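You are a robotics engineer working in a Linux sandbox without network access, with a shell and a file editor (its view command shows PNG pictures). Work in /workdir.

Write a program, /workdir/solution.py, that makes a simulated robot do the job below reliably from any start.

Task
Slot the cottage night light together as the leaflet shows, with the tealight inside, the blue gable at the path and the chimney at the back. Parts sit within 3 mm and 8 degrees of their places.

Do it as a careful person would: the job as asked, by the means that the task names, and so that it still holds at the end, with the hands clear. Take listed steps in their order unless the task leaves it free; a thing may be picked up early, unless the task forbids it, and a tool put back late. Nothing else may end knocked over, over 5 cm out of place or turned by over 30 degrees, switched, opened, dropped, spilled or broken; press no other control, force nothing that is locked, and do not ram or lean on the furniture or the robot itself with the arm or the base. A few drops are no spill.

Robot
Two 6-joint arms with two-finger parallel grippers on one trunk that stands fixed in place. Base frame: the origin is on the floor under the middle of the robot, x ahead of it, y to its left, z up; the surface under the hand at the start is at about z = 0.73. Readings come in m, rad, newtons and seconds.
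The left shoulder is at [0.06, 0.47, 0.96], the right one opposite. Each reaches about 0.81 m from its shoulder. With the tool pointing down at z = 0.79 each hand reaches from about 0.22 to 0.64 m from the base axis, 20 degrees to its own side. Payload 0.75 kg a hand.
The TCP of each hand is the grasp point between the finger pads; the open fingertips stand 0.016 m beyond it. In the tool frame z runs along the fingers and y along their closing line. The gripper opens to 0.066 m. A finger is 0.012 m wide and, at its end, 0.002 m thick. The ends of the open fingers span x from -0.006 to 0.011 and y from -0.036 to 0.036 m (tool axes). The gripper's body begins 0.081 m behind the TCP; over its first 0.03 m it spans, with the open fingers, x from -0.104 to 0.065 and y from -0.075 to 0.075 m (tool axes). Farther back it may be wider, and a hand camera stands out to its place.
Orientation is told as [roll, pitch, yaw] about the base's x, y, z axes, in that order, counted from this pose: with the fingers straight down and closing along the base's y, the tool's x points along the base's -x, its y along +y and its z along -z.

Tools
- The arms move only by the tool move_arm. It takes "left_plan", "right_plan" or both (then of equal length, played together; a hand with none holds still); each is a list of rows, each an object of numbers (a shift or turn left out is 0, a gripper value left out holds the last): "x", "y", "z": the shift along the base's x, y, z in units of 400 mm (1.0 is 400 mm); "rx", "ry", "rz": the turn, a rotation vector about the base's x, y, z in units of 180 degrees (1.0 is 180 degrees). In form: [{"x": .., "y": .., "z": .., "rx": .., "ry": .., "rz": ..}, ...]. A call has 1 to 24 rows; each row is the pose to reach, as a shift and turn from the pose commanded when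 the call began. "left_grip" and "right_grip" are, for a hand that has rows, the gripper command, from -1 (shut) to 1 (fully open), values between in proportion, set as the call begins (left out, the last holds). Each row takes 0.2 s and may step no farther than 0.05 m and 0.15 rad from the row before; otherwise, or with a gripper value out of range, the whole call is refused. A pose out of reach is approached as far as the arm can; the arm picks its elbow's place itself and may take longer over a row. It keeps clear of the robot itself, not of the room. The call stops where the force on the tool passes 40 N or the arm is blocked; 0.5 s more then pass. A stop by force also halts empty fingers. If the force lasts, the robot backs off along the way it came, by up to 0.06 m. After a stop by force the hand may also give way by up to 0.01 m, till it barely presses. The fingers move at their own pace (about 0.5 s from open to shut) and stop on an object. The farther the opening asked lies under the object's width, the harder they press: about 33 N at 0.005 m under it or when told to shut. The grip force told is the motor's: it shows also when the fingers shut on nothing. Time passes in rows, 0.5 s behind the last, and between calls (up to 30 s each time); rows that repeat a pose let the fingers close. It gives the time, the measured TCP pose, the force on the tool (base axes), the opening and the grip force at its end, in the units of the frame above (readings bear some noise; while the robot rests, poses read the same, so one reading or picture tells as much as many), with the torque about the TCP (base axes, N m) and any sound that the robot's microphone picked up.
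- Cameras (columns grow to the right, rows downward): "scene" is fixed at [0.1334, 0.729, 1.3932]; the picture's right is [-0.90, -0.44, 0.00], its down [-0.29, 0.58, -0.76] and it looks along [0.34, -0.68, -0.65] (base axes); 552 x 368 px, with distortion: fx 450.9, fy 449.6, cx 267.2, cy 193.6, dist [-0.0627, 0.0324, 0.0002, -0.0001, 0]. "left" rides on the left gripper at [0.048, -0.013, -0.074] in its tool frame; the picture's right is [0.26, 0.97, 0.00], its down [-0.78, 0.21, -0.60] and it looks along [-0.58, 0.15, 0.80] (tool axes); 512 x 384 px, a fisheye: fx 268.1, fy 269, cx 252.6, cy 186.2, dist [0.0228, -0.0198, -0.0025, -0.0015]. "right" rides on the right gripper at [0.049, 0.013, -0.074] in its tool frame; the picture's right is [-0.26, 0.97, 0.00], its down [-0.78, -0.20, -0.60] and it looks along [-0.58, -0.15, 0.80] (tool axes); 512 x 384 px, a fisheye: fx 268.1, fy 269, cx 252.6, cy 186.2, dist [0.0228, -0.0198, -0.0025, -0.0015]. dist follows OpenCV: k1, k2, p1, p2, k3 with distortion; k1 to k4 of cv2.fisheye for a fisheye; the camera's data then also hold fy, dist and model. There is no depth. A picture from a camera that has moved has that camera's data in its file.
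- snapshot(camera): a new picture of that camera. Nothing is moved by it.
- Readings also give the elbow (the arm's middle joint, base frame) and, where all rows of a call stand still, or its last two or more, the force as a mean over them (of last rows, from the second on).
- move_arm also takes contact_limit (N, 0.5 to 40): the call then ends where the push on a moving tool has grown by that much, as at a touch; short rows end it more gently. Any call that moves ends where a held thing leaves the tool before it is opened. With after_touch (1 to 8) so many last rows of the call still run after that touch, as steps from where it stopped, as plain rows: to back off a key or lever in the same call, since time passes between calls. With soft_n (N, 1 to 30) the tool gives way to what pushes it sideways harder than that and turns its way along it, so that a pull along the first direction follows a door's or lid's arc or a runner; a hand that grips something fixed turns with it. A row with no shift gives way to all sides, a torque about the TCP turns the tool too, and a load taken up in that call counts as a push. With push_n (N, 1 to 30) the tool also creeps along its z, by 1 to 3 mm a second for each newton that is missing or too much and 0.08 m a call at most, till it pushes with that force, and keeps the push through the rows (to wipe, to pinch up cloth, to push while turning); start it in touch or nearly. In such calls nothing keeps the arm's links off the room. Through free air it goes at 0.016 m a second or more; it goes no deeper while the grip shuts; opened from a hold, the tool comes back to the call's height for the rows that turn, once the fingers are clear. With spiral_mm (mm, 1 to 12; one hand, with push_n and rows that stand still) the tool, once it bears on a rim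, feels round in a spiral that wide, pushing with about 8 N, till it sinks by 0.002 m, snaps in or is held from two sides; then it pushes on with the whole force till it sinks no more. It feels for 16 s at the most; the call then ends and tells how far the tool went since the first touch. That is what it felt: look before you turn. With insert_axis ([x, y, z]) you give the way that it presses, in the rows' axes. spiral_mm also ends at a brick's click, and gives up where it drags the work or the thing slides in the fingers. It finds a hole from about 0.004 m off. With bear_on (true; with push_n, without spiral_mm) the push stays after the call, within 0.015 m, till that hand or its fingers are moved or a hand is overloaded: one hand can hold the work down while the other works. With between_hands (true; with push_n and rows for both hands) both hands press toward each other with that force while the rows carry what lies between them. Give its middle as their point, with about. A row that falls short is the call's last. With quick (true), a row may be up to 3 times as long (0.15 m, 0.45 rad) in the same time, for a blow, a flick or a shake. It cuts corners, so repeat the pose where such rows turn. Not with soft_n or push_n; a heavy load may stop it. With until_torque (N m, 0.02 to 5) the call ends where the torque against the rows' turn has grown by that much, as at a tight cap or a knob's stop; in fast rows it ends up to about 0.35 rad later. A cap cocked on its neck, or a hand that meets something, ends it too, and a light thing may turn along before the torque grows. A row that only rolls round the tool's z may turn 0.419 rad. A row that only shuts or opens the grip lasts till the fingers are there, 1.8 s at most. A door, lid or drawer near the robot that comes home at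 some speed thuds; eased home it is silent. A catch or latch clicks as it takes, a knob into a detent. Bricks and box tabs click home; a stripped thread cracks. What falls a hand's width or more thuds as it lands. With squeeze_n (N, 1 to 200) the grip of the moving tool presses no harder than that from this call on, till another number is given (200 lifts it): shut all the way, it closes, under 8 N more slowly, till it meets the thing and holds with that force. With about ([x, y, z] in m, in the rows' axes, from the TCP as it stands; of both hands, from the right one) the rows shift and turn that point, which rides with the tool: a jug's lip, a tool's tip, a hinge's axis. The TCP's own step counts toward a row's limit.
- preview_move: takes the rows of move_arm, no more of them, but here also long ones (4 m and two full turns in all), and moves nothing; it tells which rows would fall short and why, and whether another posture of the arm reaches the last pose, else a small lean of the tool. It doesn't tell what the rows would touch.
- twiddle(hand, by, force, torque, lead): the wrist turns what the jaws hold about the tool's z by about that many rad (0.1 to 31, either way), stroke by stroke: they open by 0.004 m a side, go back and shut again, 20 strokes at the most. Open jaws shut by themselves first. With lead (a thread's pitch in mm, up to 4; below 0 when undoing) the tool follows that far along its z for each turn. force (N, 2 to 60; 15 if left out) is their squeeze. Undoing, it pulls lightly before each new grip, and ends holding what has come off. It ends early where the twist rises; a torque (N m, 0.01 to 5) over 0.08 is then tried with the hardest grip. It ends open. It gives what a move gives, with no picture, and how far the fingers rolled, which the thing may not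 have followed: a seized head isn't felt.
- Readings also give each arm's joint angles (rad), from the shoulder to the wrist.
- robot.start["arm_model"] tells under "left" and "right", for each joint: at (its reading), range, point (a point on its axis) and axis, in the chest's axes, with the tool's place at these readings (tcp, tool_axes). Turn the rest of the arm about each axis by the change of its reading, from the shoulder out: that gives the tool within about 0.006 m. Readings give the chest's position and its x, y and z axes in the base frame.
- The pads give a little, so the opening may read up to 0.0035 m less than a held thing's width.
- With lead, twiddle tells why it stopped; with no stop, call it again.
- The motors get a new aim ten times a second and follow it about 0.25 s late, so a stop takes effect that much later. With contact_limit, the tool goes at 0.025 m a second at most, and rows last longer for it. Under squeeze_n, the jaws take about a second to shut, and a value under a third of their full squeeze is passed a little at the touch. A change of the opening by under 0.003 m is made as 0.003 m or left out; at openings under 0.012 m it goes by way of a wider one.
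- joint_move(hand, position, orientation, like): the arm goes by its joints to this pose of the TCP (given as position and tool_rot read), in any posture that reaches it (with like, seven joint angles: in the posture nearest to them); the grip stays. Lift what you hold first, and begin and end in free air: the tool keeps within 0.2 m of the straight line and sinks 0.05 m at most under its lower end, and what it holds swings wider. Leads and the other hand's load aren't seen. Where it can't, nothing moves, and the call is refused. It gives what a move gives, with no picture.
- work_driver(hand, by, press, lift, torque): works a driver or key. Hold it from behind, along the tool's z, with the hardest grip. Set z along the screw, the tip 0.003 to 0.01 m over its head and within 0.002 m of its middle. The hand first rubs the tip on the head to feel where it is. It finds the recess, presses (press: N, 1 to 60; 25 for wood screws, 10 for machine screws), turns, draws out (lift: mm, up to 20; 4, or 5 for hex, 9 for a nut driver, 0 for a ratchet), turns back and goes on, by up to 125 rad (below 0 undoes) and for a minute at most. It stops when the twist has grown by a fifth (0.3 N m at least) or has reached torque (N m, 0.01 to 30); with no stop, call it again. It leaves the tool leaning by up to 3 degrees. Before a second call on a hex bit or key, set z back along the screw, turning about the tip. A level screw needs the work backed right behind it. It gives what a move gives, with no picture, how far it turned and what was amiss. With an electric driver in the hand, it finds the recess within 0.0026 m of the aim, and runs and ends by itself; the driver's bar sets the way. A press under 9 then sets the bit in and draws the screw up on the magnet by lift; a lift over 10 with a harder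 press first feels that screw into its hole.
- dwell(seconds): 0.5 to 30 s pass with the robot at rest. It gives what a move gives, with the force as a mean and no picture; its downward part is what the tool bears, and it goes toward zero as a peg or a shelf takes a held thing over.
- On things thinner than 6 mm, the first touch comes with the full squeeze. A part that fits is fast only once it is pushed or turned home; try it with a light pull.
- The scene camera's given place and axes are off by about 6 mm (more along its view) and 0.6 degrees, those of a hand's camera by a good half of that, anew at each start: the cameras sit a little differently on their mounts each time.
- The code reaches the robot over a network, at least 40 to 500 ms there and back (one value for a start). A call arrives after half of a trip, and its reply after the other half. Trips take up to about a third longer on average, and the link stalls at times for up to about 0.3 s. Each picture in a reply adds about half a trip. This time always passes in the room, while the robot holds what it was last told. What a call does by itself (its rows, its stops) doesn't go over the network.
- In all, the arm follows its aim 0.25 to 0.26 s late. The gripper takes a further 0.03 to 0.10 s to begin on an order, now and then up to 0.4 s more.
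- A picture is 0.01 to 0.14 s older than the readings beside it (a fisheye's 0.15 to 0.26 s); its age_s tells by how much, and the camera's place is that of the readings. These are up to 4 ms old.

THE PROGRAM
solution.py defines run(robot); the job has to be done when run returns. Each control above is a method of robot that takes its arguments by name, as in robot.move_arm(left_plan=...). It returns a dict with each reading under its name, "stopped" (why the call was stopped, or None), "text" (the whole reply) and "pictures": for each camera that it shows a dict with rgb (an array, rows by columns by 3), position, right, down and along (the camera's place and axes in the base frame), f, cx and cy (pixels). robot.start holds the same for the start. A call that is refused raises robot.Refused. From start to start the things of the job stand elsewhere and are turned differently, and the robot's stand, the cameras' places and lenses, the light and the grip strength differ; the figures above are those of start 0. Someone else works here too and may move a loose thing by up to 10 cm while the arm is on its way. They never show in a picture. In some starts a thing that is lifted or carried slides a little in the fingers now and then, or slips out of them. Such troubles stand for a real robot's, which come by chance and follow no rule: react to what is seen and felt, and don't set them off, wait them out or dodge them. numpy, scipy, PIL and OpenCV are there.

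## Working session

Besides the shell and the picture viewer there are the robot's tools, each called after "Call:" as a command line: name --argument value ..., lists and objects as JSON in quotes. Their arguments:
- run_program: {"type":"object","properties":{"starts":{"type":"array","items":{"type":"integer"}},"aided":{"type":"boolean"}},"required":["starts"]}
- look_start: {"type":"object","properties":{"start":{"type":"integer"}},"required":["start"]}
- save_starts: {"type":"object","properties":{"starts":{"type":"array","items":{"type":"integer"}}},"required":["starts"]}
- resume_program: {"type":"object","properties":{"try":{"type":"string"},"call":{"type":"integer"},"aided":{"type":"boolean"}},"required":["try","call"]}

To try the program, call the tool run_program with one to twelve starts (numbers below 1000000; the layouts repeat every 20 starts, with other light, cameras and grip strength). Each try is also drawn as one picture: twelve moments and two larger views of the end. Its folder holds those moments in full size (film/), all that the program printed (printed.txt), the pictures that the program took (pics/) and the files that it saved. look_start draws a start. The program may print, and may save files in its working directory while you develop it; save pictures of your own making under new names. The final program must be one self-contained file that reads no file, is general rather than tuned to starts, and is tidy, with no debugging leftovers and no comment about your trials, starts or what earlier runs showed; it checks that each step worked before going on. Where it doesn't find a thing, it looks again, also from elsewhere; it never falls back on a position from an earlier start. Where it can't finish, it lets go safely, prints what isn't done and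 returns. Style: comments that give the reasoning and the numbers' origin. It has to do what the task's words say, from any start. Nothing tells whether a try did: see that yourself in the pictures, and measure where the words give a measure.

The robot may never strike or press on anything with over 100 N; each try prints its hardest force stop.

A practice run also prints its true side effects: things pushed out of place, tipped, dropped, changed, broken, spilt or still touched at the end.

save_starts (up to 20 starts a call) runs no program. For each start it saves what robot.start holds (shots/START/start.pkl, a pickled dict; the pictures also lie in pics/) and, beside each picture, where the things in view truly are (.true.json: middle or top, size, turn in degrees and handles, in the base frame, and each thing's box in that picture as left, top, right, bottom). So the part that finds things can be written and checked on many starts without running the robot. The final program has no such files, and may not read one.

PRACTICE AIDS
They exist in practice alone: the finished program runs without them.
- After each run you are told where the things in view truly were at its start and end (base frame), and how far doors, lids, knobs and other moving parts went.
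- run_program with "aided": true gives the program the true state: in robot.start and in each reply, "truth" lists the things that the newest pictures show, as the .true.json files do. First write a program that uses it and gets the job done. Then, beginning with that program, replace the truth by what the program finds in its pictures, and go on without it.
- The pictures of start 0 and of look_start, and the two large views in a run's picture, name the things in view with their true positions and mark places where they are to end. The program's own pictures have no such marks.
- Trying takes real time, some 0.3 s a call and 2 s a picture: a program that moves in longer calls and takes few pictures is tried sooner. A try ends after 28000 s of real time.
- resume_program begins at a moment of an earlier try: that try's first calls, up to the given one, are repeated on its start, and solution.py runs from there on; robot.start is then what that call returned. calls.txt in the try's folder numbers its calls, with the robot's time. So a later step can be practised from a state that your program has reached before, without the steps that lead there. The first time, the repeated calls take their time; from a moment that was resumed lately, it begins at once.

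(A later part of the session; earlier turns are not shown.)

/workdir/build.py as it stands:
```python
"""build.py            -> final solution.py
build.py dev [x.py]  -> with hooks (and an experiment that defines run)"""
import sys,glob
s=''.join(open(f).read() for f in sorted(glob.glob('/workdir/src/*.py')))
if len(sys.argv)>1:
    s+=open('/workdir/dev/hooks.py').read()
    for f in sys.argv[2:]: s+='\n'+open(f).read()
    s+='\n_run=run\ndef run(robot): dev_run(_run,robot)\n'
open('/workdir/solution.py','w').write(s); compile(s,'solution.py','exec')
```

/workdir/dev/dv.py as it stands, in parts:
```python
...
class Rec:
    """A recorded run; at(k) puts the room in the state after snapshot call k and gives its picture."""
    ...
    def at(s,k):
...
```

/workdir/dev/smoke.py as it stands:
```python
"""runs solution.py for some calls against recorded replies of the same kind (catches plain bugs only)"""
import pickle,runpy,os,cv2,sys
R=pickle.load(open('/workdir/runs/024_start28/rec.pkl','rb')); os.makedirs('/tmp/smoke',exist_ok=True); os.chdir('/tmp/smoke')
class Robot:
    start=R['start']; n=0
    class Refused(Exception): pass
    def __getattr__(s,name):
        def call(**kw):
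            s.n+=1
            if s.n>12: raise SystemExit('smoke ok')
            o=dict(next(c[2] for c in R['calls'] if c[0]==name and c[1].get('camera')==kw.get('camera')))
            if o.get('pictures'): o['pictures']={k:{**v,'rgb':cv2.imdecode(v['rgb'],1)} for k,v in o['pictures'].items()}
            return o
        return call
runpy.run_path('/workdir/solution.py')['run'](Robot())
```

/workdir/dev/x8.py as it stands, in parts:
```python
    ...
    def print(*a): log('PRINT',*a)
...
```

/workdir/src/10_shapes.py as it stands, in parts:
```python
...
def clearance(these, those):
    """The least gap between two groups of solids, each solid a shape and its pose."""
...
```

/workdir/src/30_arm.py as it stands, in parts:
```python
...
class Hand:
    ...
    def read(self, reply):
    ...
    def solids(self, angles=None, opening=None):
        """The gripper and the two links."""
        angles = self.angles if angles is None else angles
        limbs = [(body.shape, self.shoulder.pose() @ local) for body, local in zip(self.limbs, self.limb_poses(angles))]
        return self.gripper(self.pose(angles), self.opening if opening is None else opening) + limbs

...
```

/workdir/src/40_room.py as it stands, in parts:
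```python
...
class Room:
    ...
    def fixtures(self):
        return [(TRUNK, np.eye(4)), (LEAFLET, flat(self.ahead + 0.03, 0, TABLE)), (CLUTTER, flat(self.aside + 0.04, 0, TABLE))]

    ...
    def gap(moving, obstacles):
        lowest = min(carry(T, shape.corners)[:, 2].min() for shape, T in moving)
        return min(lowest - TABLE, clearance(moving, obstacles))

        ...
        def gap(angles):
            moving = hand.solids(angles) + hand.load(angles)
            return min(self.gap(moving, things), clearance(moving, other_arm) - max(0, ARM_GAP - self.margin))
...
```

Call:
run_program --starts '[82,83,84,85,86,87,88,89,106,107,108,109]' --aided true

```text
start 82: the program ran to its end; ended at 2148 s after 1308 calls; force stops 0; side effects: none; picture: runs/035_start82/film.png
truly, at the start (base frame, m): cottage base middle [0.464, -0.017, 0.738], turned -68.0 degrees; door gable middle [0.564, 0.386, 0.783], turned -85.0 degrees; side wall panel middle [0.498, 0.38, 0.76], turned -85.0 degrees; tabbed tree half middle [0.434, 0.375, 0.769], turned -85.0 degrees; picket fence middle [0.373, 0.37, 0.753], turned -85.0 degrees; window gable middle [0.574, 0.266, 0.783], turned -85.0 degrees; side wall panel middle [0.508, 0.26, 0.76], turned -85.0 degrees; tabbed tree half middle [0.444, 0.255, 0.769], turned -85.0 degrees; picket fence middle [0.383, 0.25, 0.753], turned -85.0 degrees; pointed tree half middle [0.469, -0.397, 0.769], turned -80.0 degrees; pointed tree half middle [0.533, -0.386, 0.769], turned -80.0 degrees; battery tealight middle [0.316, -0.272, 0.762], turned 110.0 degrees; cottage roof middle [0.623, -0.376, 0.772], turned 51.0 degrees; chimney pot middle [0.432, -0.474, 0.739], turned -1.0 degrees; snowman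 figure middle [0.371, -0.415, 0.759], turned -80.0 degrees; roof board middle [0.427, -0.329, 0.736], turned -80.0 degrees
truly, at the end (base frame, m): cottage base middle [0.347, 0.05, 0.738], turned 0.0 degrees; door gable middle [0.347, 0.04, 0.785], turned 0.0 degrees; side wall panel middle [0.311, 0.072, 0.772], turned -90.0 degrees; tabbed tree half middle [0.259, 0.075, 0.771], turned 0.0 degrees; picket fence middle [0.413, -0.015, 0.755], turned -180.0 degrees; window gable middle [0.347, 0.104, 0.785], turned -180.0 degrees; side wall panel middle [0.383, 0.072, 0.772], turned -90.0 degrees; tabbed tree half middle [0.435, 0.076, 0.771], turned -180.0 degrees; picket fence middle [0.282, -0.015, 0.755], turned -180.0 degrees; pointed tree half middle [0.259, 0.076, 0.781], turned -90.0 degrees; pointed tree half middle [0.436, 0.076, 0.781], turned -90.0 degrees; cottage roof middle [0.347, 0.072, 0.826], turned 0.0 degrees; chimney pot middle [0.347, 0.104, 0.864], turned -157.0 degrees; snowman figure middle [0.273, 0.02, 0.762], turned 98.0 degrees; roof board middle [0.425, -0.329, 0.736], turned -80.0 degrees; wall board middle [0.472, 0.318, 0.736], turned -85.0 degrees
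The night light is put together.

start 83: the program ran to its end; ended at 1683 s after 1250 calls; force stops 0; side effects: none; picture: runs/035_start83/film.png
truly, at the start (base frame, m): cottage base middle [0.481, -0.007, 0.738], turned -91.0 degrees; door gable middle [0.482, 0.316, 0.783], turned -92.0 degrees; side wall panel middle [0.415, 0.319, 0.76], turned -92.0 degrees; tabbed tree half middle [0.351, 0.321, 0.769], turned -92.0 degrees; picket fence middle [0.29, 0.324, 0.753], turned -92.0 degrees; window gable middle [0.477, 0.196, 0.783], turned -92.0 degrees; side wall panel middle [0.41, 0.199, 0.76], turned -92.0 degrees; tabbed tree half middle [0.346, 0.201, 0.769], turned -92.0 degrees; picket fence middle [0.285, 0.204, 0.753], turned -92.0 degrees; pointed tree half middle [0.405, -0.405, 0.769], turned -94.0 degrees; pointed tree half middle [0.47, -0.409, 0.769], turned -94.0 degrees; battery tealight middle [0.32, -0.281, 0.762], turned -21.0 degrees; cottage roof middle [0.427, -0.264, 0.778], turned 12.0 degrees; chimney pot middle [0.309, -0.486, 0.743], turned 54.0 degrees; snowman figure middle [0.399, -0.476, 0.755], turned 84.0 degrees; roof board middle [0.38, -0.328, 0.736], turned -94.0 degrees
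truly, at the end (base frame, m): cottage base middle [0.339, 0.047, 0.738], turned -1.0 degrees; door gable middle [0.34, 0.037, 0.785], turned -1.0 degrees; side wall panel middle [0.304, 0.07, 0.772], turned -91.0 degrees; tabbed tree half middle [0.252, 0.073, 0.771], turned -1.0 degrees; picket fence middle [0.404, -0.019, 0.755], turned 179.0 degrees; window gable middle [0.34, 0.101, 0.785], turned -1.0 degrees; side wall panel middle [0.376, 0.068, 0.772], turned -91.0 degrees; tabbed tree half middle [0.428, 0.071, 0.771], turned 179.0 degrees; picket fence middle [0.274, -0.017, 0.755], turned 179.0 degrees; pointed tree half middle [0.253, 0.074, 0.781], turned 89.0 degrees; pointed tree half middle [0.429, 0.071, 0.781], turned 89.0 degrees; cottage roof middle [0.34, 0.069, 0.826], turned -1.0 degrees; chimney pot middle [0.34, 0.102, 0.864], turned -22.0 degrees; snowman figure middle [0.264, 0.018, 0.762], turned -125.0 degrees; roof board middle [0.379, -0.328, 0.736], turned -94.0 degrees; wall board middle [0.382, 0.26, 0.736], turned -92.0 degrees
the fingers met something on their way to the chimney pot
The night light is put together.

start 84: the program ran to its end; ended at 1759 s after 1233 calls; force stops 0; side effects: none; picture: runs/035_start84/film.png
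truly, at the start (base frame, m): cottage base middle [0.415, 0.079, 0.738], turned -79.0 degrees; door gable middle [0.518, 0.417, 0.783], turned -88.0 degrees; side wall panel middle [0.451, 0.415, 0.76], turned -88.0 degrees; tabbed tree half middle [0.387, 0.414, 0.769], turned -88.0 degrees; picket fence middle [0.326, 0.412, 0.753], turned -88.0 degrees; window gable middle [0.521, 0.297, 0.783], turned -88.0 degrees; side wall panel middle [0.454, 0.295, 0.76], turned -88.0 degrees; tabbed tree half middle [0.391, 0.294, 0.769], turned -88.0 degrees; picket fence middle [0.329, 0.292, 0.753], turned -88.0 degrees; pointed tree half middle [0.424, -0.3, 0.769], turned -95.0 degrees; pointed tree half middle [0.489, -0.306, 0.769], turned -95.0 degrees; battery tealight middle [0.303, -0.116, 0.762], turned -14.0 degrees; cottage roof middle [0.465, -0.183, 0.778], turned -95.0 degrees; chimney pot middle [0.444, -0.387, 0.743], turned -58.0 degrees; snowman figure middle [0.639, -0.17, 0.755], turned -108.0 degrees; roof board middle [0.401, -0.223, 0.736], turned -95.0 degrees
truly, at the end (base frame, m): cottage base middle [0.348, 0.052, 0.738], turned 0.0 degrees; door gable middle [0.347, 0.042, 0.785], turned 0.0 degrees; side wall panel middle [0.312, 0.074, 0.772], turned -90.0 degrees; tabbed tree half middle [0.26, 0.078, 0.771], turned 0.0 degrees; picket fence middle [0.413, -0.013, 0.755], turned 180.0 degrees; window gable middle [0.348, 0.106, 0.785], turned 0.0 degrees; side wall panel middle [0.383, 0.074, 0.772], turned -90.0 degrees; tabbed tree half middle [0.436, 0.077, 0.771], turned 180.0 degrees; picket fence middle [0.283, -0.013, 0.755], turned 180.0 degrees; pointed tree half middle [0.261, 0.078, 0.781], turned 90.0 degrees; pointed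 tree half middle [0.436, 0.078, 0.781], turned -90.0 degrees; cottage roof middle [0.348, 0.075, 0.826], turned 0.0 degrees; chimney pot middle [0.348, 0.107, 0.864], turned -100.0 degrees; snowman figure middle [0.273, 0.023, 0.762], turned -62.0 degrees; wall board middle [0.423, 0.354, 0.736], turned -88.0 degrees; roof board middle [0.4, -0.223, 0.736], turned -95.0 degrees
The night light is put together.

start 85: the program ran to its end; ended at 1882 s after 1304 calls; force stops 0; side effects: none; picture: runs/035_start85/film.png
truly, at the start (base frame, m): cottage base middle [0.423, 0.029, 0.738], turned -90.0 degrees; door gable middle [0.473, 0.377, 0.783], turned -88.0 degrees; side wall panel middle [0.407, 0.375, 0.76], turned -88.0 degrees; tabbed tree half middle [0.343, 0.372, 0.769], turned -88.0 degrees; picket fence middle [0.282, 0.369, 0.753], turned -88.0 degrees; window gable middle [0.478, 0.258, 0.783], turned -88.0 degrees; side wall panel middle [0.412, 0.255, 0.76], turned -88.0 degrees; tabbed tree half middle [0.348, 0.252, 0.769], turned -88.0 degrees; picket fence middle [0.287, 0.25, 0.753], turned -88.0 degrees; pointed tree half middle [0.399, -0.35, 0.769], turned -88.0 degrees; pointed tree half middle [0.464, -0.347, 0.769], turned -88.0 degrees; battery tealight middle [0.293, -0.209, 0.762], turned -88.0 degrees; cottage roof middle [0.44, -0.185, 0.778], turned -2.0 degrees; chimney pot middle [0.416, -0.278, 0.755], turned -140.0 degrees; snowman figure middle [0.482, -0.462, 0.755], turned -128.0 degrees; wall board middle [0.379, 0.313, 0.736], turned -88.0 degrees
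truly, at the end (base frame, m): cottage base middle [0.337, 0.059, 0.738], turned -3.0 degrees; door gable middle [0.337, 0.049, 0.785], turned -3.0 degrees; side wall panel middle [0.302, 0.084, 0.772], turned -93.0 degrees; tabbed tree half middle [0.251, 0.089, 0.771], turned -3.0 degrees; picket fence middle [0.398, -0.01, 0.755], turned 176.0 degrees; window gable middle [0.34, 0.113, 0.785], turned 177.0 degrees; side wall panel middle [0.374, 0.079, 0.772], turned -93.0 degrees; tabbed tree half middle [0.427, 0.079, 0.771], turned -3.0 degrees; picket fence middle [0.269, -0.002, 0.755], turned 177.0 degrees; pointed tree half middle [0.251, 0.09, 0.781], turned 87.0 degrees; pointed tree half middle [0.427, 0.079, 0.781], turned 87.0 degrees; cottage roof middle [0.338, 0.081, 0.826], turned -3.0 degrees; chimney pot middle [0.34, 0.114, 0.864], turned 6.0 degrees; snowman figure middle [0.26, 0.034, 0.762], turned 77.0 degrees; wall board middle [0.38, 0.314, 0.736], turned -88.0 degrees; roof board middle [0.365, -0.276, 0.736], turned -88.0 degrees
the window gable isn't where it was
the window gable isn't where it was
The night light is put together.

start 86: the program ran to its end; ended at 1820 s after 1317 calls; force stops 0; side effects: none; picture: runs/035_start86/film.png
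truly, at the start (base frame, m): cottage base middle [0.474, 0.018, 0.738], turned -83.0 degrees; door gable middle [0.564, 0.357, 0.783], turned -96.0 degrees; side wall panel middle [0.497, 0.363, 0.76], turned -96.0 degrees; tabbed tree half middle [0.434, 0.37, 0.769], turned -96.0 degrees; picket fence middle [0.373, 0.376, 0.753], turned -96.0 degrees; window gable middle [0.552, 0.237, 0.783], turned -96.0 degrees; side wall panel middle [0.485, 0.244, 0.76], turned -96.0 degrees; tabbed tree half middle [0.422, 0.25, 0.769], turned -96.0 degrees; picket fence middle [0.361, 0.257, 0.753], turned -96.0 degrees; pointed tree half middle [0.495, -0.365, 0.769], turned -90.0 degrees; pointed tree half middle [0.56, -0.365, 0.769], turned -90.0 degrees; battery tealight middle [0.353, -0.153, 0.756], turned 62.0 degrees; cottage roof middle [0.497, -0.191, 0.778], turned -11.0 degrees; chimney pot middle [0.617, -0.059, 0.743], turned -107.0 degrees; snowman figure middle [0.373, -0.465, 0.755], turned 127.0 degrees; roof board middle [0.465, -0.29, 0.736], turned -90.0 degrees
truly, at the end (base frame, m): cottage base middle [0.344, 0.048, 0.738], turned -2.0 degrees; door gable middle [0.343, 0.038, 0.785], turned -1.0 degrees; side wall panel middle [0.308, 0.071, 0.772], turned -92.0 degrees; tabbed tree half middle [0.257, 0.076, 0.771], turned -2.0 degrees; picket fence middle [0.406, -0.019, 0.755], turned 178.0 degrees; window gable middle [0.345, 0.102, 0.785], turned -2.0 degrees; side wall panel middle [0.38, 0.07, 0.772], turned -92.0 degrees; tabbed tree half middle [0.433, 0.071, 0.771], turned 178.0 degrees; picket fence middle [0.276, -0.015, 0.755], turned -2.0 degrees; pointed tree half middle [0.257, 0.077, 0.781], turned -92.0 degrees; pointed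 tree half middle [0.432, 0.071, 0.781], turned -92.0 degrees; cottage roof middle [0.344, 0.071, 0.826], turned -2.0 degrees; chimney pot middle [0.345, 0.103, 0.864], turned -70.0 degrees; snowman figure middle [0.268, 0.02, 0.762], turned -28.0 degrees; wall board middle [0.46, 0.307, 0.736], turned -96.0 degrees; roof board middle [0.463, -0.29, 0.736], turned -90.0 degrees
The night light is put together.

start 87: the program ran to its end; ended at 1807 s after 1156 calls; force stops 0; side effects: none; picture: runs/035_start87/film.png
truly, at the start (base frame, m): cottage base middle [0.418, 0.105, 0.738], turned -90.0 degrees; door gable middle [0.52, 0.464, 0.783], turned -90.0 degrees; side wall panel middle [0.453, 0.464, 0.76], turned -90.0 degrees; tabbed tree half middle [0.389, 0.464, 0.769], turned -90.0 degrees; picket fence middle [0.328, 0.464, 0.753], turned -90.0 degrees; window gable middle [0.52, 0.344, 0.783], turned -90.0 degrees; side wall panel middle [0.453, 0.344, 0.76], turned -90.0 degrees; tabbed tree half middle [0.389, 0.344, 0.769], turned -90.0 degrees; picket fence middle [0.328, 0.344, 0.753], turned -90.0 degrees; pointed tree half middle [0.433, -0.282, 0.769], turned -94.0 degrees; pointed tree half middle [0.498, -0.287, 0.769], turned -94.0 degrees; battery tealight middle [0.352, -0.154, 0.762], turned -116.0 degrees; cottage roof middle [0.471, -0.164, 0.778], turned -94.0 degrees; chimney pot middle [0.364, -0.227, 0.755], turned -42.0 degrees; snowman figure middle [0.53, -0.048, 0.755], turned -165.0 degrees; wall board middle [0.423, 0.404, 0.736], turned -90.0 degrees
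truly, at the end (base frame, m): cottage base middle [0.341, 0.048, 0.738], turned -1.0 degrees; door gable middle [0.341, 0.038, 0.785], turned 179.0 degrees; side wall panel middle [0.306, 0.071, 0.772], turned 89.0 degrees; tabbed tree half middle [0.254, 0.075, 0.771], turned 179.0 degrees; picket fence middle [0.405, -0.018, 0.755], turned -1.0 degrees; window gable middle [0.342, 0.102, 0.785], turned -1.0 degrees; side wall panel middle [0.378, 0.07, 0.772], turned -91.0 degrees; tabbed tree half middle [0.43, 0.072, 0.771], turned 179.0 degrees; picket fence middle [0.275, -0.015, 0.755], turned 179.0 degrees; pointed tree half middle [0.254, 0.076, 0.781], turned 89.0 degrees; pointed tree half middle [0.43, 0.072, 0.782], turned -91.0 degrees; cottage roof middle [0.342, 0.071, 0.826], turned -1.0 degrees; chimney pot middle [0.342, 0.103, 0.864], turned 81.0 degrees; snowman figure middle [0.266, 0.02, 0.762], turned -137.0 degrees; wall board middle [0.422, 0.404, 0.736], turned -90.0 degrees; roof board middle [0.408, -0.205, 0.736], turned -94.0 degrees
The night light is put together.

start 88: the program ran to its end; ended at 1928 s after 1436 calls; force stops 0; side effects: none; picture: runs/035_start88/film.png
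truly, at the start (base frame, m): cottage base middle [0.527, 0.037, 0.738], turned -97.0 degrees; door gable middle [0.555, 0.37, 0.783], turned -89.0 degrees; side wall panel middle [0.488, 0.368, 0.76], turned -89.0 degrees; tabbed tree half middle [0.425, 0.367, 0.769], turned -89.0 degrees; picket fence middle [0.363, 0.365, 0.753], turned -89.0 degrees; window gable middle [0.558, 0.25, 0.783], turned -89.0 degrees; side wall panel middle [0.491, 0.248, 0.76], turned -89.0 degrees; tabbed tree half middle [0.428, 0.247, 0.769], turned -89.0 degrees; picket fence middle [0.366, 0.245, 0.753], turned -89.0 degrees; pointed tree half middle [0.479, -0.372, 0.769], turned -87.0 degrees; pointed tree half middle [0.544, -0.368, 0.769], turned -87.0 degrees; battery tealight middle [0.376, -0.104, 0.75], turned 101.0 degrees; cottage roof middle [0.512, -0.21, 0.778], turned 134.0 degrees; chimney pot middle [0.357, -0.153, 0.739], turned -176.0 degrees; snowman figure middle [0.748, -0.386, 0.755], turned 20.0 degrees; wall board middle [0.46, 0.308, 0.736], turned -89.0 degrees
truly, at the end (base frame, m): cottage base middle [0.348, 0.049, 0.738], turned -1.0 degrees; door gable middle [0.348, 0.039, 0.785], turned -1.0 degrees; side wall panel middle [0.313, 0.071, 0.772], turned -91.0 degrees; tabbed tree half middle [0.261, 0.076, 0.771], turned -1.0 degrees; picket fence middle [0.412, -0.018, 0.755], turned 179.0 degrees; window gable middle [0.349, 0.103, 0.785], turned -1.0 degrees; side wall panel middle [0.385, 0.07, 0.772], turned -91.0 degrees; tabbed tree half middle [0.436, 0.072, 0.771], turned 179.0 degrees; picket fence middle [0.282, -0.015, 0.755], turned 179.0 degrees; pointed tree half middle [0.261, 0.076, 0.781], turned -91.0 degrees; pointed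 tree half middle [0.437, 0.072, 0.781], turned -92.0 degrees; cottage roof middle [0.348, 0.071, 0.826], turned -1.0 degrees; chimney pot middle [0.349, 0.103, 0.864], turned -69.0 degrees; snowman figure middle [0.272, 0.02, 0.762], turned 126.0 degrees; wall board middle [0.459, 0.308, 0.736], turned -89.0 degrees; roof board middle [0.444, -0.3, 0.736], turned -87.0 degrees
The night light is put together.

start 89: the program ran to its end; ended at 1600 s after 1181 calls; force stops 0; side effects: none; picture: runs/035_start89/film.png
truly, at the start (base frame, m): cottage base middle [0.423, 0.048, 0.738], turned -177.0 degrees; door gable middle [0.498, 0.402, 0.783], turned -103.0 degrees; side wall panel middle [0.432, 0.417, 0.76], turned -103.0 degrees; tabbed tree half middle [0.37, 0.43, 0.769], turned -103.0 degrees; picket fence middle [0.31, 0.444, 0.753], turned -103.0 degrees; window gable middle [0.471, 0.285, 0.783], turned -103.0 degrees; side wall panel middle [0.406, 0.3, 0.76], turned -103.0 degrees; tabbed tree half middle [0.344, 0.313, 0.769], turned -103.0 degrees; picket fence middle [0.284, 0.327, 0.753], turned -103.0 degrees; pointed tree half middle [0.445, -0.315, 0.769], turned -90.0 degrees; pointed tree half middle [0.51, -0.315, 0.769], turned -90.0 degrees; battery tealight middle [0.327, -0.081, 0.75], turned 140.0 degrees; cottage roof middle [0.448, -0.123, 0.778], turned 18.0 degrees; chimney pot middle [0.475, -0.369, 0.743], turned -22.0 degrees; snowman figure middle [0.401, -0.422, 0.755], turned 30.0 degrees; wall board middle [0.39, 0.365, 0.736], turned -103.0 degrees
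truly, at the end (base frame, m): cottage base middle [0.329, 0.049, 0.738], turned 0.0 degrees; door gable middle [0.329, 0.039, 0.785], turned 180.0 degrees; side wall panel middle [0.293, 0.072, 0.772], turned 90.0 degrees; tabbed tree half middle [0.241, 0.074, 0.771], turned -180.0 degrees; picket fence middle [0.394, -0.016, 0.755], turned 0.0 degrees; window gable middle [0.329, 0.103, 0.785], turned 0.0 degrees; side wall panel middle [0.365, 0.071, 0.772], turned -90.0 degrees; tabbed tree half middle [0.417, 0.075, 0.771], turned -180.0 degrees; picket fence middle [0.264, -0.016, 0.755], turned -180.0 degrees; pointed tree half middle [0.241, 0.075, 0.781], turned 90.0 degrees; pointed tree half middle [0.418, 0.075, 0.781], turned -90.0 degrees; cottage roof middle [0.329, 0.072, 0.826], turned 0.0 degrees; chimney pot middle [0.33, 0.104, 0.864], turned -53.0 degrees; snowman figure middle [0.254, 0.019, 0.762], turned -138.0 degrees; wall board middle [0.391, 0.364, 0.736], turned -103.0 degrees; roof board middle [0.413, -0.24, 0.736], turned -90.0 degrees
The night light is put together.

start 106: the program ran to its end; ended at 1602 s after 1208 calls; force stops 0; side effects: none; picture: runs/035_start106/film.png
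truly, at the start (base frame, m): cottage base middle [0.474, 0.018, 0.738], turned -83.0 degrees; door gable middle [0.564, 0.356, 0.783], turned -96.0 degrees; side wall panel middle [0.498, 0.363, 0.76], turned -96.0 degrees; tabbed tree half middle [0.434, 0.37, 0.769], turned -96.0 degrees; picket fence middle [0.373, 0.376, 0.753], turned -96.0 degrees; window gable middle [0.552, 0.237, 0.783], turned -96.0 degrees; side wall panel middle [0.485, 0.244, 0.76], turned -96.0 degrees; tabbed tree half middle [0.422, 0.25, 0.769], turned -96.0 degrees; picket fence middle [0.361, 0.256, 0.753], turned -96.0 degrees; pointed tree half middle [0.495, -0.365, 0.769], turned -90.0 degrees; pointed tree half middle [0.56, -0.365, 0.769], turned -90.0 degrees; battery tealight middle [0.353, -0.153, 0.756], turned 62.0 degrees; cottage roof middle [0.497, -0.191, 0.778], turned -11.0 degrees; chimney pot middle [0.617, -0.059, 0.743], turned -107.0 degrees; snowman figure middle [0.373, -0.466, 0.755], turned 127.0 degrees; roof board middle [0.465, -0.29, 0.736], turned -90.0 degrees
truly, at the end (base frame, m): cottage base middle [0.348, 0.053, 0.738], turned -4.0 degrees; door gable middle [0.348, 0.043, 0.785], turned -4.0 degrees; side wall panel middle [0.314, 0.078, 0.772], turned -94.0 degrees; tabbed tree half middle [0.263, 0.084, 0.771], turned -4.0 degrees; picket fence middle [0.409, -0.016, 0.755], turned 176.0 degrees; window gable middle [0.352, 0.107, 0.785], turned 176.0 degrees; side wall panel middle [0.386, 0.073, 0.772], turned -94.0 degrees; tabbed tree half middle [0.438, 0.073, 0.771], turned 176.0 degrees; picket fence middle [0.28, -0.007, 0.755], turned 176.0 degrees; pointed tree half middle [0.263, 0.085, 0.781], turned -94.0 degrees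; pointed tree half middle [0.439, 0.073, 0.782], turned -94.0 degrees; cottage roof middle [0.35, 0.075, 0.826], turned -4.0 degrees; chimney pot middle [0.352, 0.107, 0.864], turned -68.0 degrees; snowman figure middle [0.272, 0.029, 0.762], turned -25.0 degrees; wall board middle [0.461, 0.306, 0.736], turned -96.0 degrees; roof board middle [0.465, -0.29, 0.736], turned -90.0 degrees
the fingers closed to 0 mm on the base
The night light is put together.

start 107: the program ran to its end; ended at 1779 s after 1340 calls; force stops 1, the hardest at 40 N; side effects: none; picture: runs/035_start107/film.png
truly, at the start (base frame, m): cottage base middle [0.418, 0.105, 0.738], turned -90.0 degrees; door gable middle [0.519, 0.465, 0.783], turned -90.0 degrees; side wall panel middle [0.452, 0.464, 0.76], turned -90.0 degrees; tabbed tree half middle [0.389, 0.464, 0.769], turned -90.0 degrees; picket fence middle [0.327, 0.464, 0.753], turned -90.0 degrees; window gable middle [0.52, 0.345, 0.783], turned -90.0 degrees; side wall panel middle [0.453, 0.344, 0.76], turned -90.0 degrees; tabbed tree half middle [0.389, 0.344, 0.769], turned -90.0 degrees; picket fence middle [0.328, 0.344, 0.753], turned -90.0 degrees; pointed tree half middle [0.433, -0.282, 0.769], turned -94.0 degrees; pointed tree half middle [0.498, -0.286, 0.769], turned -94.0 degrees; battery tealight middle [0.352, -0.153, 0.762], turned -116.0 degrees; cottage roof middle [0.472, -0.164, 0.778], turned -94.0 degrees; chimney pot middle [0.364, -0.227, 0.755], turned -42.0 degrees; snowman figure middle [0.53, -0.047, 0.755], turned -165.0 degrees; roof board middle [0.408, -0.205, 0.736], turned -94.0 degrees
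truly, at the end (base frame, m): cottage base middle [0.346, 0.048, 0.738], turned -1.0 degrees; door gable middle [0.346, 0.038, 0.785], turned 179.0 degrees; side wall panel middle [0.311, 0.071, 0.772], turned 89.0 degrees; tabbed tree half middle [0.258, 0.074, 0.771], turned 179.0 degrees; picket fence middle [0.409, -0.019, 0.755], turned 179.0 degrees; window gable middle [0.347, 0.102, 0.785], turned -1.0 degrees; side wall panel middle [0.382, 0.069, 0.772], turned -91.0 degrees; tabbed tree half middle [0.434, 0.071, 0.771], turned 179.0 degrees; picket fence middle [0.279, -0.016, 0.755], turned 179.0 degrees; pointed tree half middle [0.258, 0.074, 0.781], turned 88.0 degrees; pointed tree half middle [0.434, 0.071, 0.781], turned -92.0 degrees; cottage roof middle [0.346, 0.07, 0.826], turned -1.0 degrees; chimney pot middle [0.347, 0.102, 0.864], turned 84.0 degrees; snowman figure middle [0.271, 0.02, 0.762], turned -136.0 degrees; wall board middle [0.421, 0.404, 0.736], turned -90.0 degrees; roof board middle [0.406, -0.205, 0.736], turned -95.0 degrees
the right arm was stopped: stopped in row 5 (right hand): the force on the tool passed its limit at 40 N (the readings are from after the stop); the commanded pose is now the measured one
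The night light is put together.

start 108: the program ran to its end; ended at 2297 s after 1342 calls; force stops 0; side effects: none; picture: runs/035_start108/film.png
truly, at the start (base frame, m): cottage base middle [0.527, 0.037, 0.738], turned -97.0 degrees; door gable middle [0.555, 0.37, 0.783], turned -89.0 degrees; side wall panel middle [0.488, 0.368, 0.76], turned -89.0 degrees; tabbed tree half middle [0.425, 0.367, 0.769], turned -89.0 degrees; picket fence middle [0.363, 0.365, 0.753], turned -89.0 degrees; window gable middle [0.558, 0.25, 0.783], turned -89.0 degrees; side wall panel middle [0.491, 0.248, 0.76], turned -89.0 degrees; tabbed tree half middle [0.428, 0.247, 0.769], turned -89.0 degrees; picket fence middle [0.366, 0.245, 0.753], turned -89.0 degrees; pointed tree half middle [0.479, -0.372, 0.769], turned -87.0 degrees; pointed tree half middle [0.544, -0.368, 0.769], turned -87.0 degrees; battery tealight middle [0.376, -0.104, 0.75], turned 101.0 degrees; cottage roof middle [0.512, -0.21, 0.778], turned 134.0 degrees; chimney pot middle [0.357, -0.153, 0.739], turned -176.0 degrees; snowman figure middle [0.748, -0.386, 0.755], turned 20.0 degrees; wall board middle [0.46, 0.308, 0.736], turned -89.0 degrees
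truly, at the end (base frame, m): cottage base middle [0.345, 0.047, 0.738], turned -4.0 degrees; door gable middle [0.345, 0.037, 0.785], turned -4.0 degrees; side wall panel middle [0.311, 0.072, 0.772], turned -94.0 degrees; tabbed tree half middle [0.259, 0.078, 0.771], turned -4.0 degrees; picket fence middle [0.407, -0.022, 0.755], turned 176.0 degrees; window gable middle [0.349, 0.101, 0.785], turned -4.0 degrees; side wall panel middle [0.383, 0.067, 0.772], turned -94.0 degrees; tabbed tree half middle [0.434, 0.067, 0.771], turned 176.0 degrees; picket fence middle [0.277, -0.014, 0.755], turned 176.0 degrees; pointed tree half middle [0.259, 0.078, 0.781], turned -94.0 degrees; pointed tree half middle [0.434, 0.067, 0.781], turned -94.0 degrees; cottage roof middle [0.347, 0.07, 0.826], turned -4.0 degrees; chimney pot middle [0.349, 0.102, 0.864], turned 153.0 degrees; snowman figure middle [0.269, 0.022, 0.762], turned 108.0 degrees; wall board middle [0.46, 0.308, 0.736], turned -89.0 degrees; roof board middle [0.444, -0.299, 0.736], turned -87.0 degrees
The night light is put together.

start 109: the program ran to its end; ended at 1930 s after 1582 calls; force stops 0; side effects: none; picture: runs/035_start109/film.png
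truly, at the start (base frame, m): cottage base middle [0.423, 0.048, 0.738], turned -177.0 degrees; door gable middle [0.498, 0.402, 0.783], turned -103.0 degrees; side wall panel middle [0.432, 0.417, 0.76], turned -103.0 degrees; tabbed tree half middle [0.37, 0.43, 0.769], turned -103.0 degrees; picket fence middle [0.31, 0.444, 0.753], turned -103.0 degrees; window gable middle [0.471, 0.285, 0.783], turned -103.0 degrees; side wall panel middle [0.406, 0.3, 0.76], turned -103.0 degrees; tabbed tree half middle [0.344, 0.313, 0.769], turned -103.0 degrees; picket fence middle [0.284, 0.327, 0.753], turned -103.0 degrees; pointed tree half middle [0.445, -0.315, 0.769], turned -90.0 degrees; pointed tree half middle [0.51, -0.315, 0.769], turned -90.0 degrees; battery tealight middle [0.327, -0.081, 0.75], turned 140.0 degrees; cottage roof middle [0.448, -0.123, 0.778], turned 18.0 degrees; chimney pot middle [0.475, -0.369, 0.743], turned -22.0 degrees; snowman figure middle [0.401, -0.422, 0.755], turned 30.0 degrees; wall board middle [0.39, 0.365, 0.736], turned -103.0 degrees
truly, at the end (base frame, m): cottage base middle [0.344, 0.049, 0.738], turned 0.0 degrees; door gable middle [0.344, 0.039, 0.785], turned 180.0 degrees; side wall panel middle [0.309, 0.071, 0.772], turned 90.0 degrees; tabbed tree half middle [0.256, 0.075, 0.771], turned 180.0 degrees; picket fence middle [0.409, -0.016, 0.755], turned 0.0 degrees; window gable middle [0.344, 0.103, 0.785], turned 0.0 degrees; side wall panel middle [0.38, 0.071, 0.772], turned -90.0 degrees; tabbed tree half middle [0.432, 0.074, 0.771], turned 180.0 degrees; picket fence middle [0.279, -0.016, 0.755], turned 180.0 degrees; pointed tree half middle [0.257, 0.075, 0.781], turned 90.0 degrees; pointed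 tree half middle [0.432, 0.074, 0.781], turned -90.0 degrees; cottage roof middle [0.344, 0.072, 0.826], turned 0.0 degrees; chimney pot middle [0.344, 0.104, 0.864], turned -52.0 degrees; snowman figure middle [0.269, 0.02, 0.762], turned -150.0 degrees; wall board middle [0.391, 0.364, 0.736], turned -102.0 degrees; roof board middle [0.414, -0.24, 0.736], turned -90.0 degrees
the tealight has slid in the fingers
the blue gable doesn't go in
The night light is put together.
```

```bash
cd /workdir; for f in runs/03[45]_start*/log.txt; do grep -h "SEATED tealight" $f | sed 's/  */ /g; s/\[ /[/g; s/yaw [-0-9.]* //g; s/tilt [0-9.]*\/0 misfit/misfit/' | cut -c1-110; done; grep -c CRASH runs/03[45]*/log.txt | grep -v ':0'; echo == 107; grep -B5 -A4 STOPPED runs/035_start107/log.txt | sed 's/  */ /g' | cut -c1-130; echo == 109; awk '/> slot_in .* blue/,/FAILED/' runs/035_start109/log.txt | grep -E 'SLIDE|pressed|FAILED|look|SEATED' | sed 's/  */ /g; s/\[ /[/g; s/ sd .*//' | cut -c1-110 | head -14
```

```text
[215] SEATED tealight off [-3.2 3.8 2.6] tilt 0.4/0 | base off [-3.5 4.1 1.7] misfit 0.29
[193] SEATED tealight off [-2.6 0.2 1.8] tilt 0.6/0 | base off [-2. 0.5 0.8] misfit 0.25
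[252] SEATED tealight off [-8.5 -2.9 1.2] tilt 0.3/0 | base off [-7.8 -3.6 0.4] misfit 0.21
[186] SEATED tealight off [-1.5 0.7 1.4] tilt 0.5/0 | base off [-1.6 -0.1 0.5] misfit 0.13
[202] SEATED tealight off [2.2 1.4 2.3] tilt 0.8/0 | base off [1.6 0.6 1.2] misfit 0.18
[228] SEATED tealight off [2.3 1.7 2.6] tilt 0.6/0 | base off [2.9 1. 1.5] misfit 0.25
[247] SEATED tealight off [0.7 5. 2.8] tilt 0.5/0 | base off [1.1 4.2 1.7] misfit 0.31
[329] SEATED tealight off [2.7 1.7 1.6] tilt 0.4/0 | base off [2.1 1.9 0.7] misfit 0.22
[176] SEATED tealight off [0.4 0.2 2.4] tilt 0.2/0 | base off [0.3 0.6 1.5] misfit 0.19
[201] SEATED tealight off [1.2 1.6 2.7] tilt 0.4/0 | base off [1.5 1.5 1.7] misfit 0.19
[161] SEATED tealight off [-3.7 1.2 2.7] tilt 1.7/0 | base off [-3. 0.6 1.8] misfit 0.21
[162] SEATED tealight off [8. -5. 1.9] tilt 0.6/0 | base off [7. -5.6 0.9] misfit 0.22
[187] SEATED tealight off [1.5 0.9 1.9] tilt 0.8/0 | base off [1.4 0.1 1. ] misfit 0.23
[174] SEATED tealight off [3.8 1.5 2.3] tilt 0.6/0 | base off [3.7 1.8 1.4] misfit 0.32
[303] SEATED tealight off [-2.8 2.9 3.2] tilt 1.2/0 | base off [-2.2 2.5 2.1] misfit 0.24
[201] SEATED tealight off [4. 1.1 1.7] tilt 0.7/0 | base off [4.4 1.3 0.7] misfit 0.36
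== 107
[30] > examine left rack [425.25 404.16 737.02]
[32] fit009 ok left r 0.86(145) blue g 0.64(86) window 0.95(185) side w 0.89(36) side w 0.89(66) tabbed 0.81(26) tabbed 0.72(22) f
[32] < examine True 4.4s
[32] < search 10.5s
[36] fit010 ok base 0.99(359) chi 4.4
[39] STOPPED stopped in row 5 (right hand): the force on the tool passed its limit at 40 N (the readings are from after the stop);
[40] FAILED tealight the right arm was stopped: stopped in row 5 (right hand): the force on the tool passed its limit at 40 N (the
[41] > search ['base']
[43] hints base 0.98(416,103)
[43] > examine base [416.63 103.87 738.58]
== 109
[353] look off [-1.8 1.2 31. ] [-0.1 3.2 -0.5]
[353] SLIDE blue gable [1.2 0. 0.2] [-0.1 -3.4 0. ]
[363] look off [0.7 0.6 17. ] [0.4 -1.4 -0. ]
[375] pressed 6 calls [-0.4 0.4 -7. ] -> [-3.7 -0.7 -2.5 0.3 0.3 -0.2] p6.1
[391] look off [0.8 -0.2 15.2] [-0.2 -0.6 -0.3]
[399] pressed 6 calls [-0. -0.1 -6.5] -> [-2.3 -0.2 -3.3 -0.1 0.1 -0.1] p5.9
[411] look off [1.2 0.1 15.7] [-0.1 -1.3 -0.2]
[419] pressed 6 calls [-0.1 -0.2 -6.1] -> [-1.2 -0.3 -4.1 -0.2 0. -0.2] p5.1
[433] look off [1.9 0.1 14.2] [-0.1 -1.3 0.1]
[441] pressed 5 calls [-0.3 0.2 -6.7] -> [-1.5 0.8 -4.3 0.2 0.2 -0.1] p4.6
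[455] look off [-1. -0.1 16.5] [-0.2 -0. 0. ]
[472] pressed 5 calls [-0.2 -0.1 -7.1] -> [-2.9 0.6 -4.3 0.4 0.3 -0.2] p5.2
[486] look off [1. -1.7 13.1] [-0.4 -0.5 0. ]
[498] pressed 9 calls [-0.2 -0. -6.8] -> [-2.3 0.2 -4.5 0.4 0.2 -0.2] p4.3
```

```bash
cd /workdir/dev; export OMP_NUM_THREADS=1 OPENBLAS_NUM_THREADS=1; cat > t2.py <<'E'
from dv import *
r=Rec('035_start107'); r.at(36); room=r.room
for k in range(36,41):
    n,kw,o=r.calls[k-1]; print(k,n,len(kw.get('right_plan',[])),*[np.array(o[x]).round(3).tolist() for x in ('right_position','right_contact_force','right_joint angles','left_position') if x in o],[l for l in o['text'].split('\n') if 'sound' in l or 'heard' in l])
print([np.round(np.array([row[a] for a in 'x y z rx ry rz'.split()])*([400]*3+[180]*3)).astype(int).tolist() for row in r.calls[38][1]['right_plan']][:8])
h=room.right; a=np.array(r.calls[38][2]['right_joint angles']); h.read(r.calls[38][2]) if hasattr(h,'read') else None
print('gap things %.3f fixtures %.3f other %.3f'%(room.gap(h.solids(),room.solids()),clearance(h.solids(),room.fixtures()),clearance(h.solids(),room.left.solids())))
E
python t2.py; cd ..; awk '/FAILED blue/,/SEATED blue/' runs/035_start109/log.txt | grep -E 'SLIDE|pressed|FAILED|look|SEATED|> ' | sed 's/  */ /g; s/\[ /[/g; s/ sd .*//' | cut -c1-130 | head -14
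```

```text
36 snapshot 0 []
37 move_arm 24 [0.299, 0.047, 0.847] [10.1, 15.8, -3.4] [1.002, 0.785, 0.0, 1.133, 0.45, 1.115, -0.929] [0.332, 0.362, 0.984] []
38 move_arm 24 [0.396, 0.004, 0.866] [10.4, 8.9, -6.0] [0.695, 0.695, 0.0, 1.566, 1.473, 0.848, 0.632] [0.332, 0.362, 0.984] []
39 move_arm 5 [0.415, -0.006, 0.856] [3.9, 4.3, 0.9] [0.663, 0.717, 0.0, 1.599, 1.613, 0.826, 0.693] [0.332, 0.362, 0.985] []
40 joint_move 0 [0.414, -0.006, 0.856] [-1.9, 0.0, 0.5] [0.663, 0.717, 0.0, 1.599, 1.607, 0.827, 0.693] [0.332, 0.362, 0.985] []
[[7, -5, 0, 0, 5, -4], [14, -10, 0, 1, 10, -9], [14, -10, 0, 1, 10, -9], [16, -9, -41, 0, 10, -9], [16, -9, -41, 0, 10, -9]]
gap things 0.050 fixtures 0.050 other 0.050
[537] FAILED blue gable the blue gable doesn't go in
[537] > slot_in left blue gable
[543] look off [1.2 3.6 35.7] [0.8 -2.4 -0.3]
[543] SLIDE blue gable [-1. 0.1 0.7] [0.1 2.7 -0. ]
[560] settle 17 calls [1.2 3.5 -21.2] -> [0.6 0.6 -3.1 0.2 -0. -0.2] p-0.0
[564] look off [1.3 1.6 17.8] [0.3 -0.2 0.3]
[572] settle 8 calls [1.2 1.5 -6.3] -> [0.2 -0.4 0.2 -0.1 -0.2 0.1] p-1.4
[577] settle 5 calls [0.2 -0.4 -6.8] -> [0.5 -0.4 0.9 0.1 -0.2 -0.2] p1.8
[581] pressed 4 calls [0.5 -0.4 -5.6] -> [0.5 0.9 -1.8 0. 0.1 0.2] p4.2
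[585] look off [0.5 0.2 0.1] [-0. -0.2 -0.1]
[587] grip 14.0 -> 13.9 moved [0.5 -0.2 -0.1]
[592] look off [0.5 0.2 -0.1] [-0.3 0.1 -0.1]
[592] SEATED blue gable off [2.9 0.9 0.6] yaw -0.2 tilt 0.2/0 | base off [2.4 1.3 0.3] yaw -0.1 tilt 0.1/0 misfit 0.25
```

```bash
cd /workdir; export OMP_NUM_THREADS=1 OPENBLAS_NUM_THREADS=1; python build.py; cmp solution.py old/solution_033.py && echo identical; grep -nEi '(#|""").*\b(trial|tried|earlier run|start [0-9]|debug|todo|truth)' solution.py | cut -c1-150; grep -nE 'open\(|pickle|imwrite|truth|print\(' solution.py | cut -c1-110; python dev/smoke.py 2>&1 | tail -1
```

```text
identical
1234:        self.setbacks = 0  # failed steps on the way to the present part; the more, the more are other ways tried
2127:# The lead-ins of tabs and slots forgive about 1.4 mm. Where that isn't enough, these offsets are tried in turn.
2295:        print(f"the {askew.name} sits askew")
2419:            print(trouble)
2448:            print(trouble)
2456:        print("The night light is put together.")
2458:        print(f"Not done, as {reason}. Not in place:", ", ".join(part.name for part in room.parts if not 
smoke ok
```

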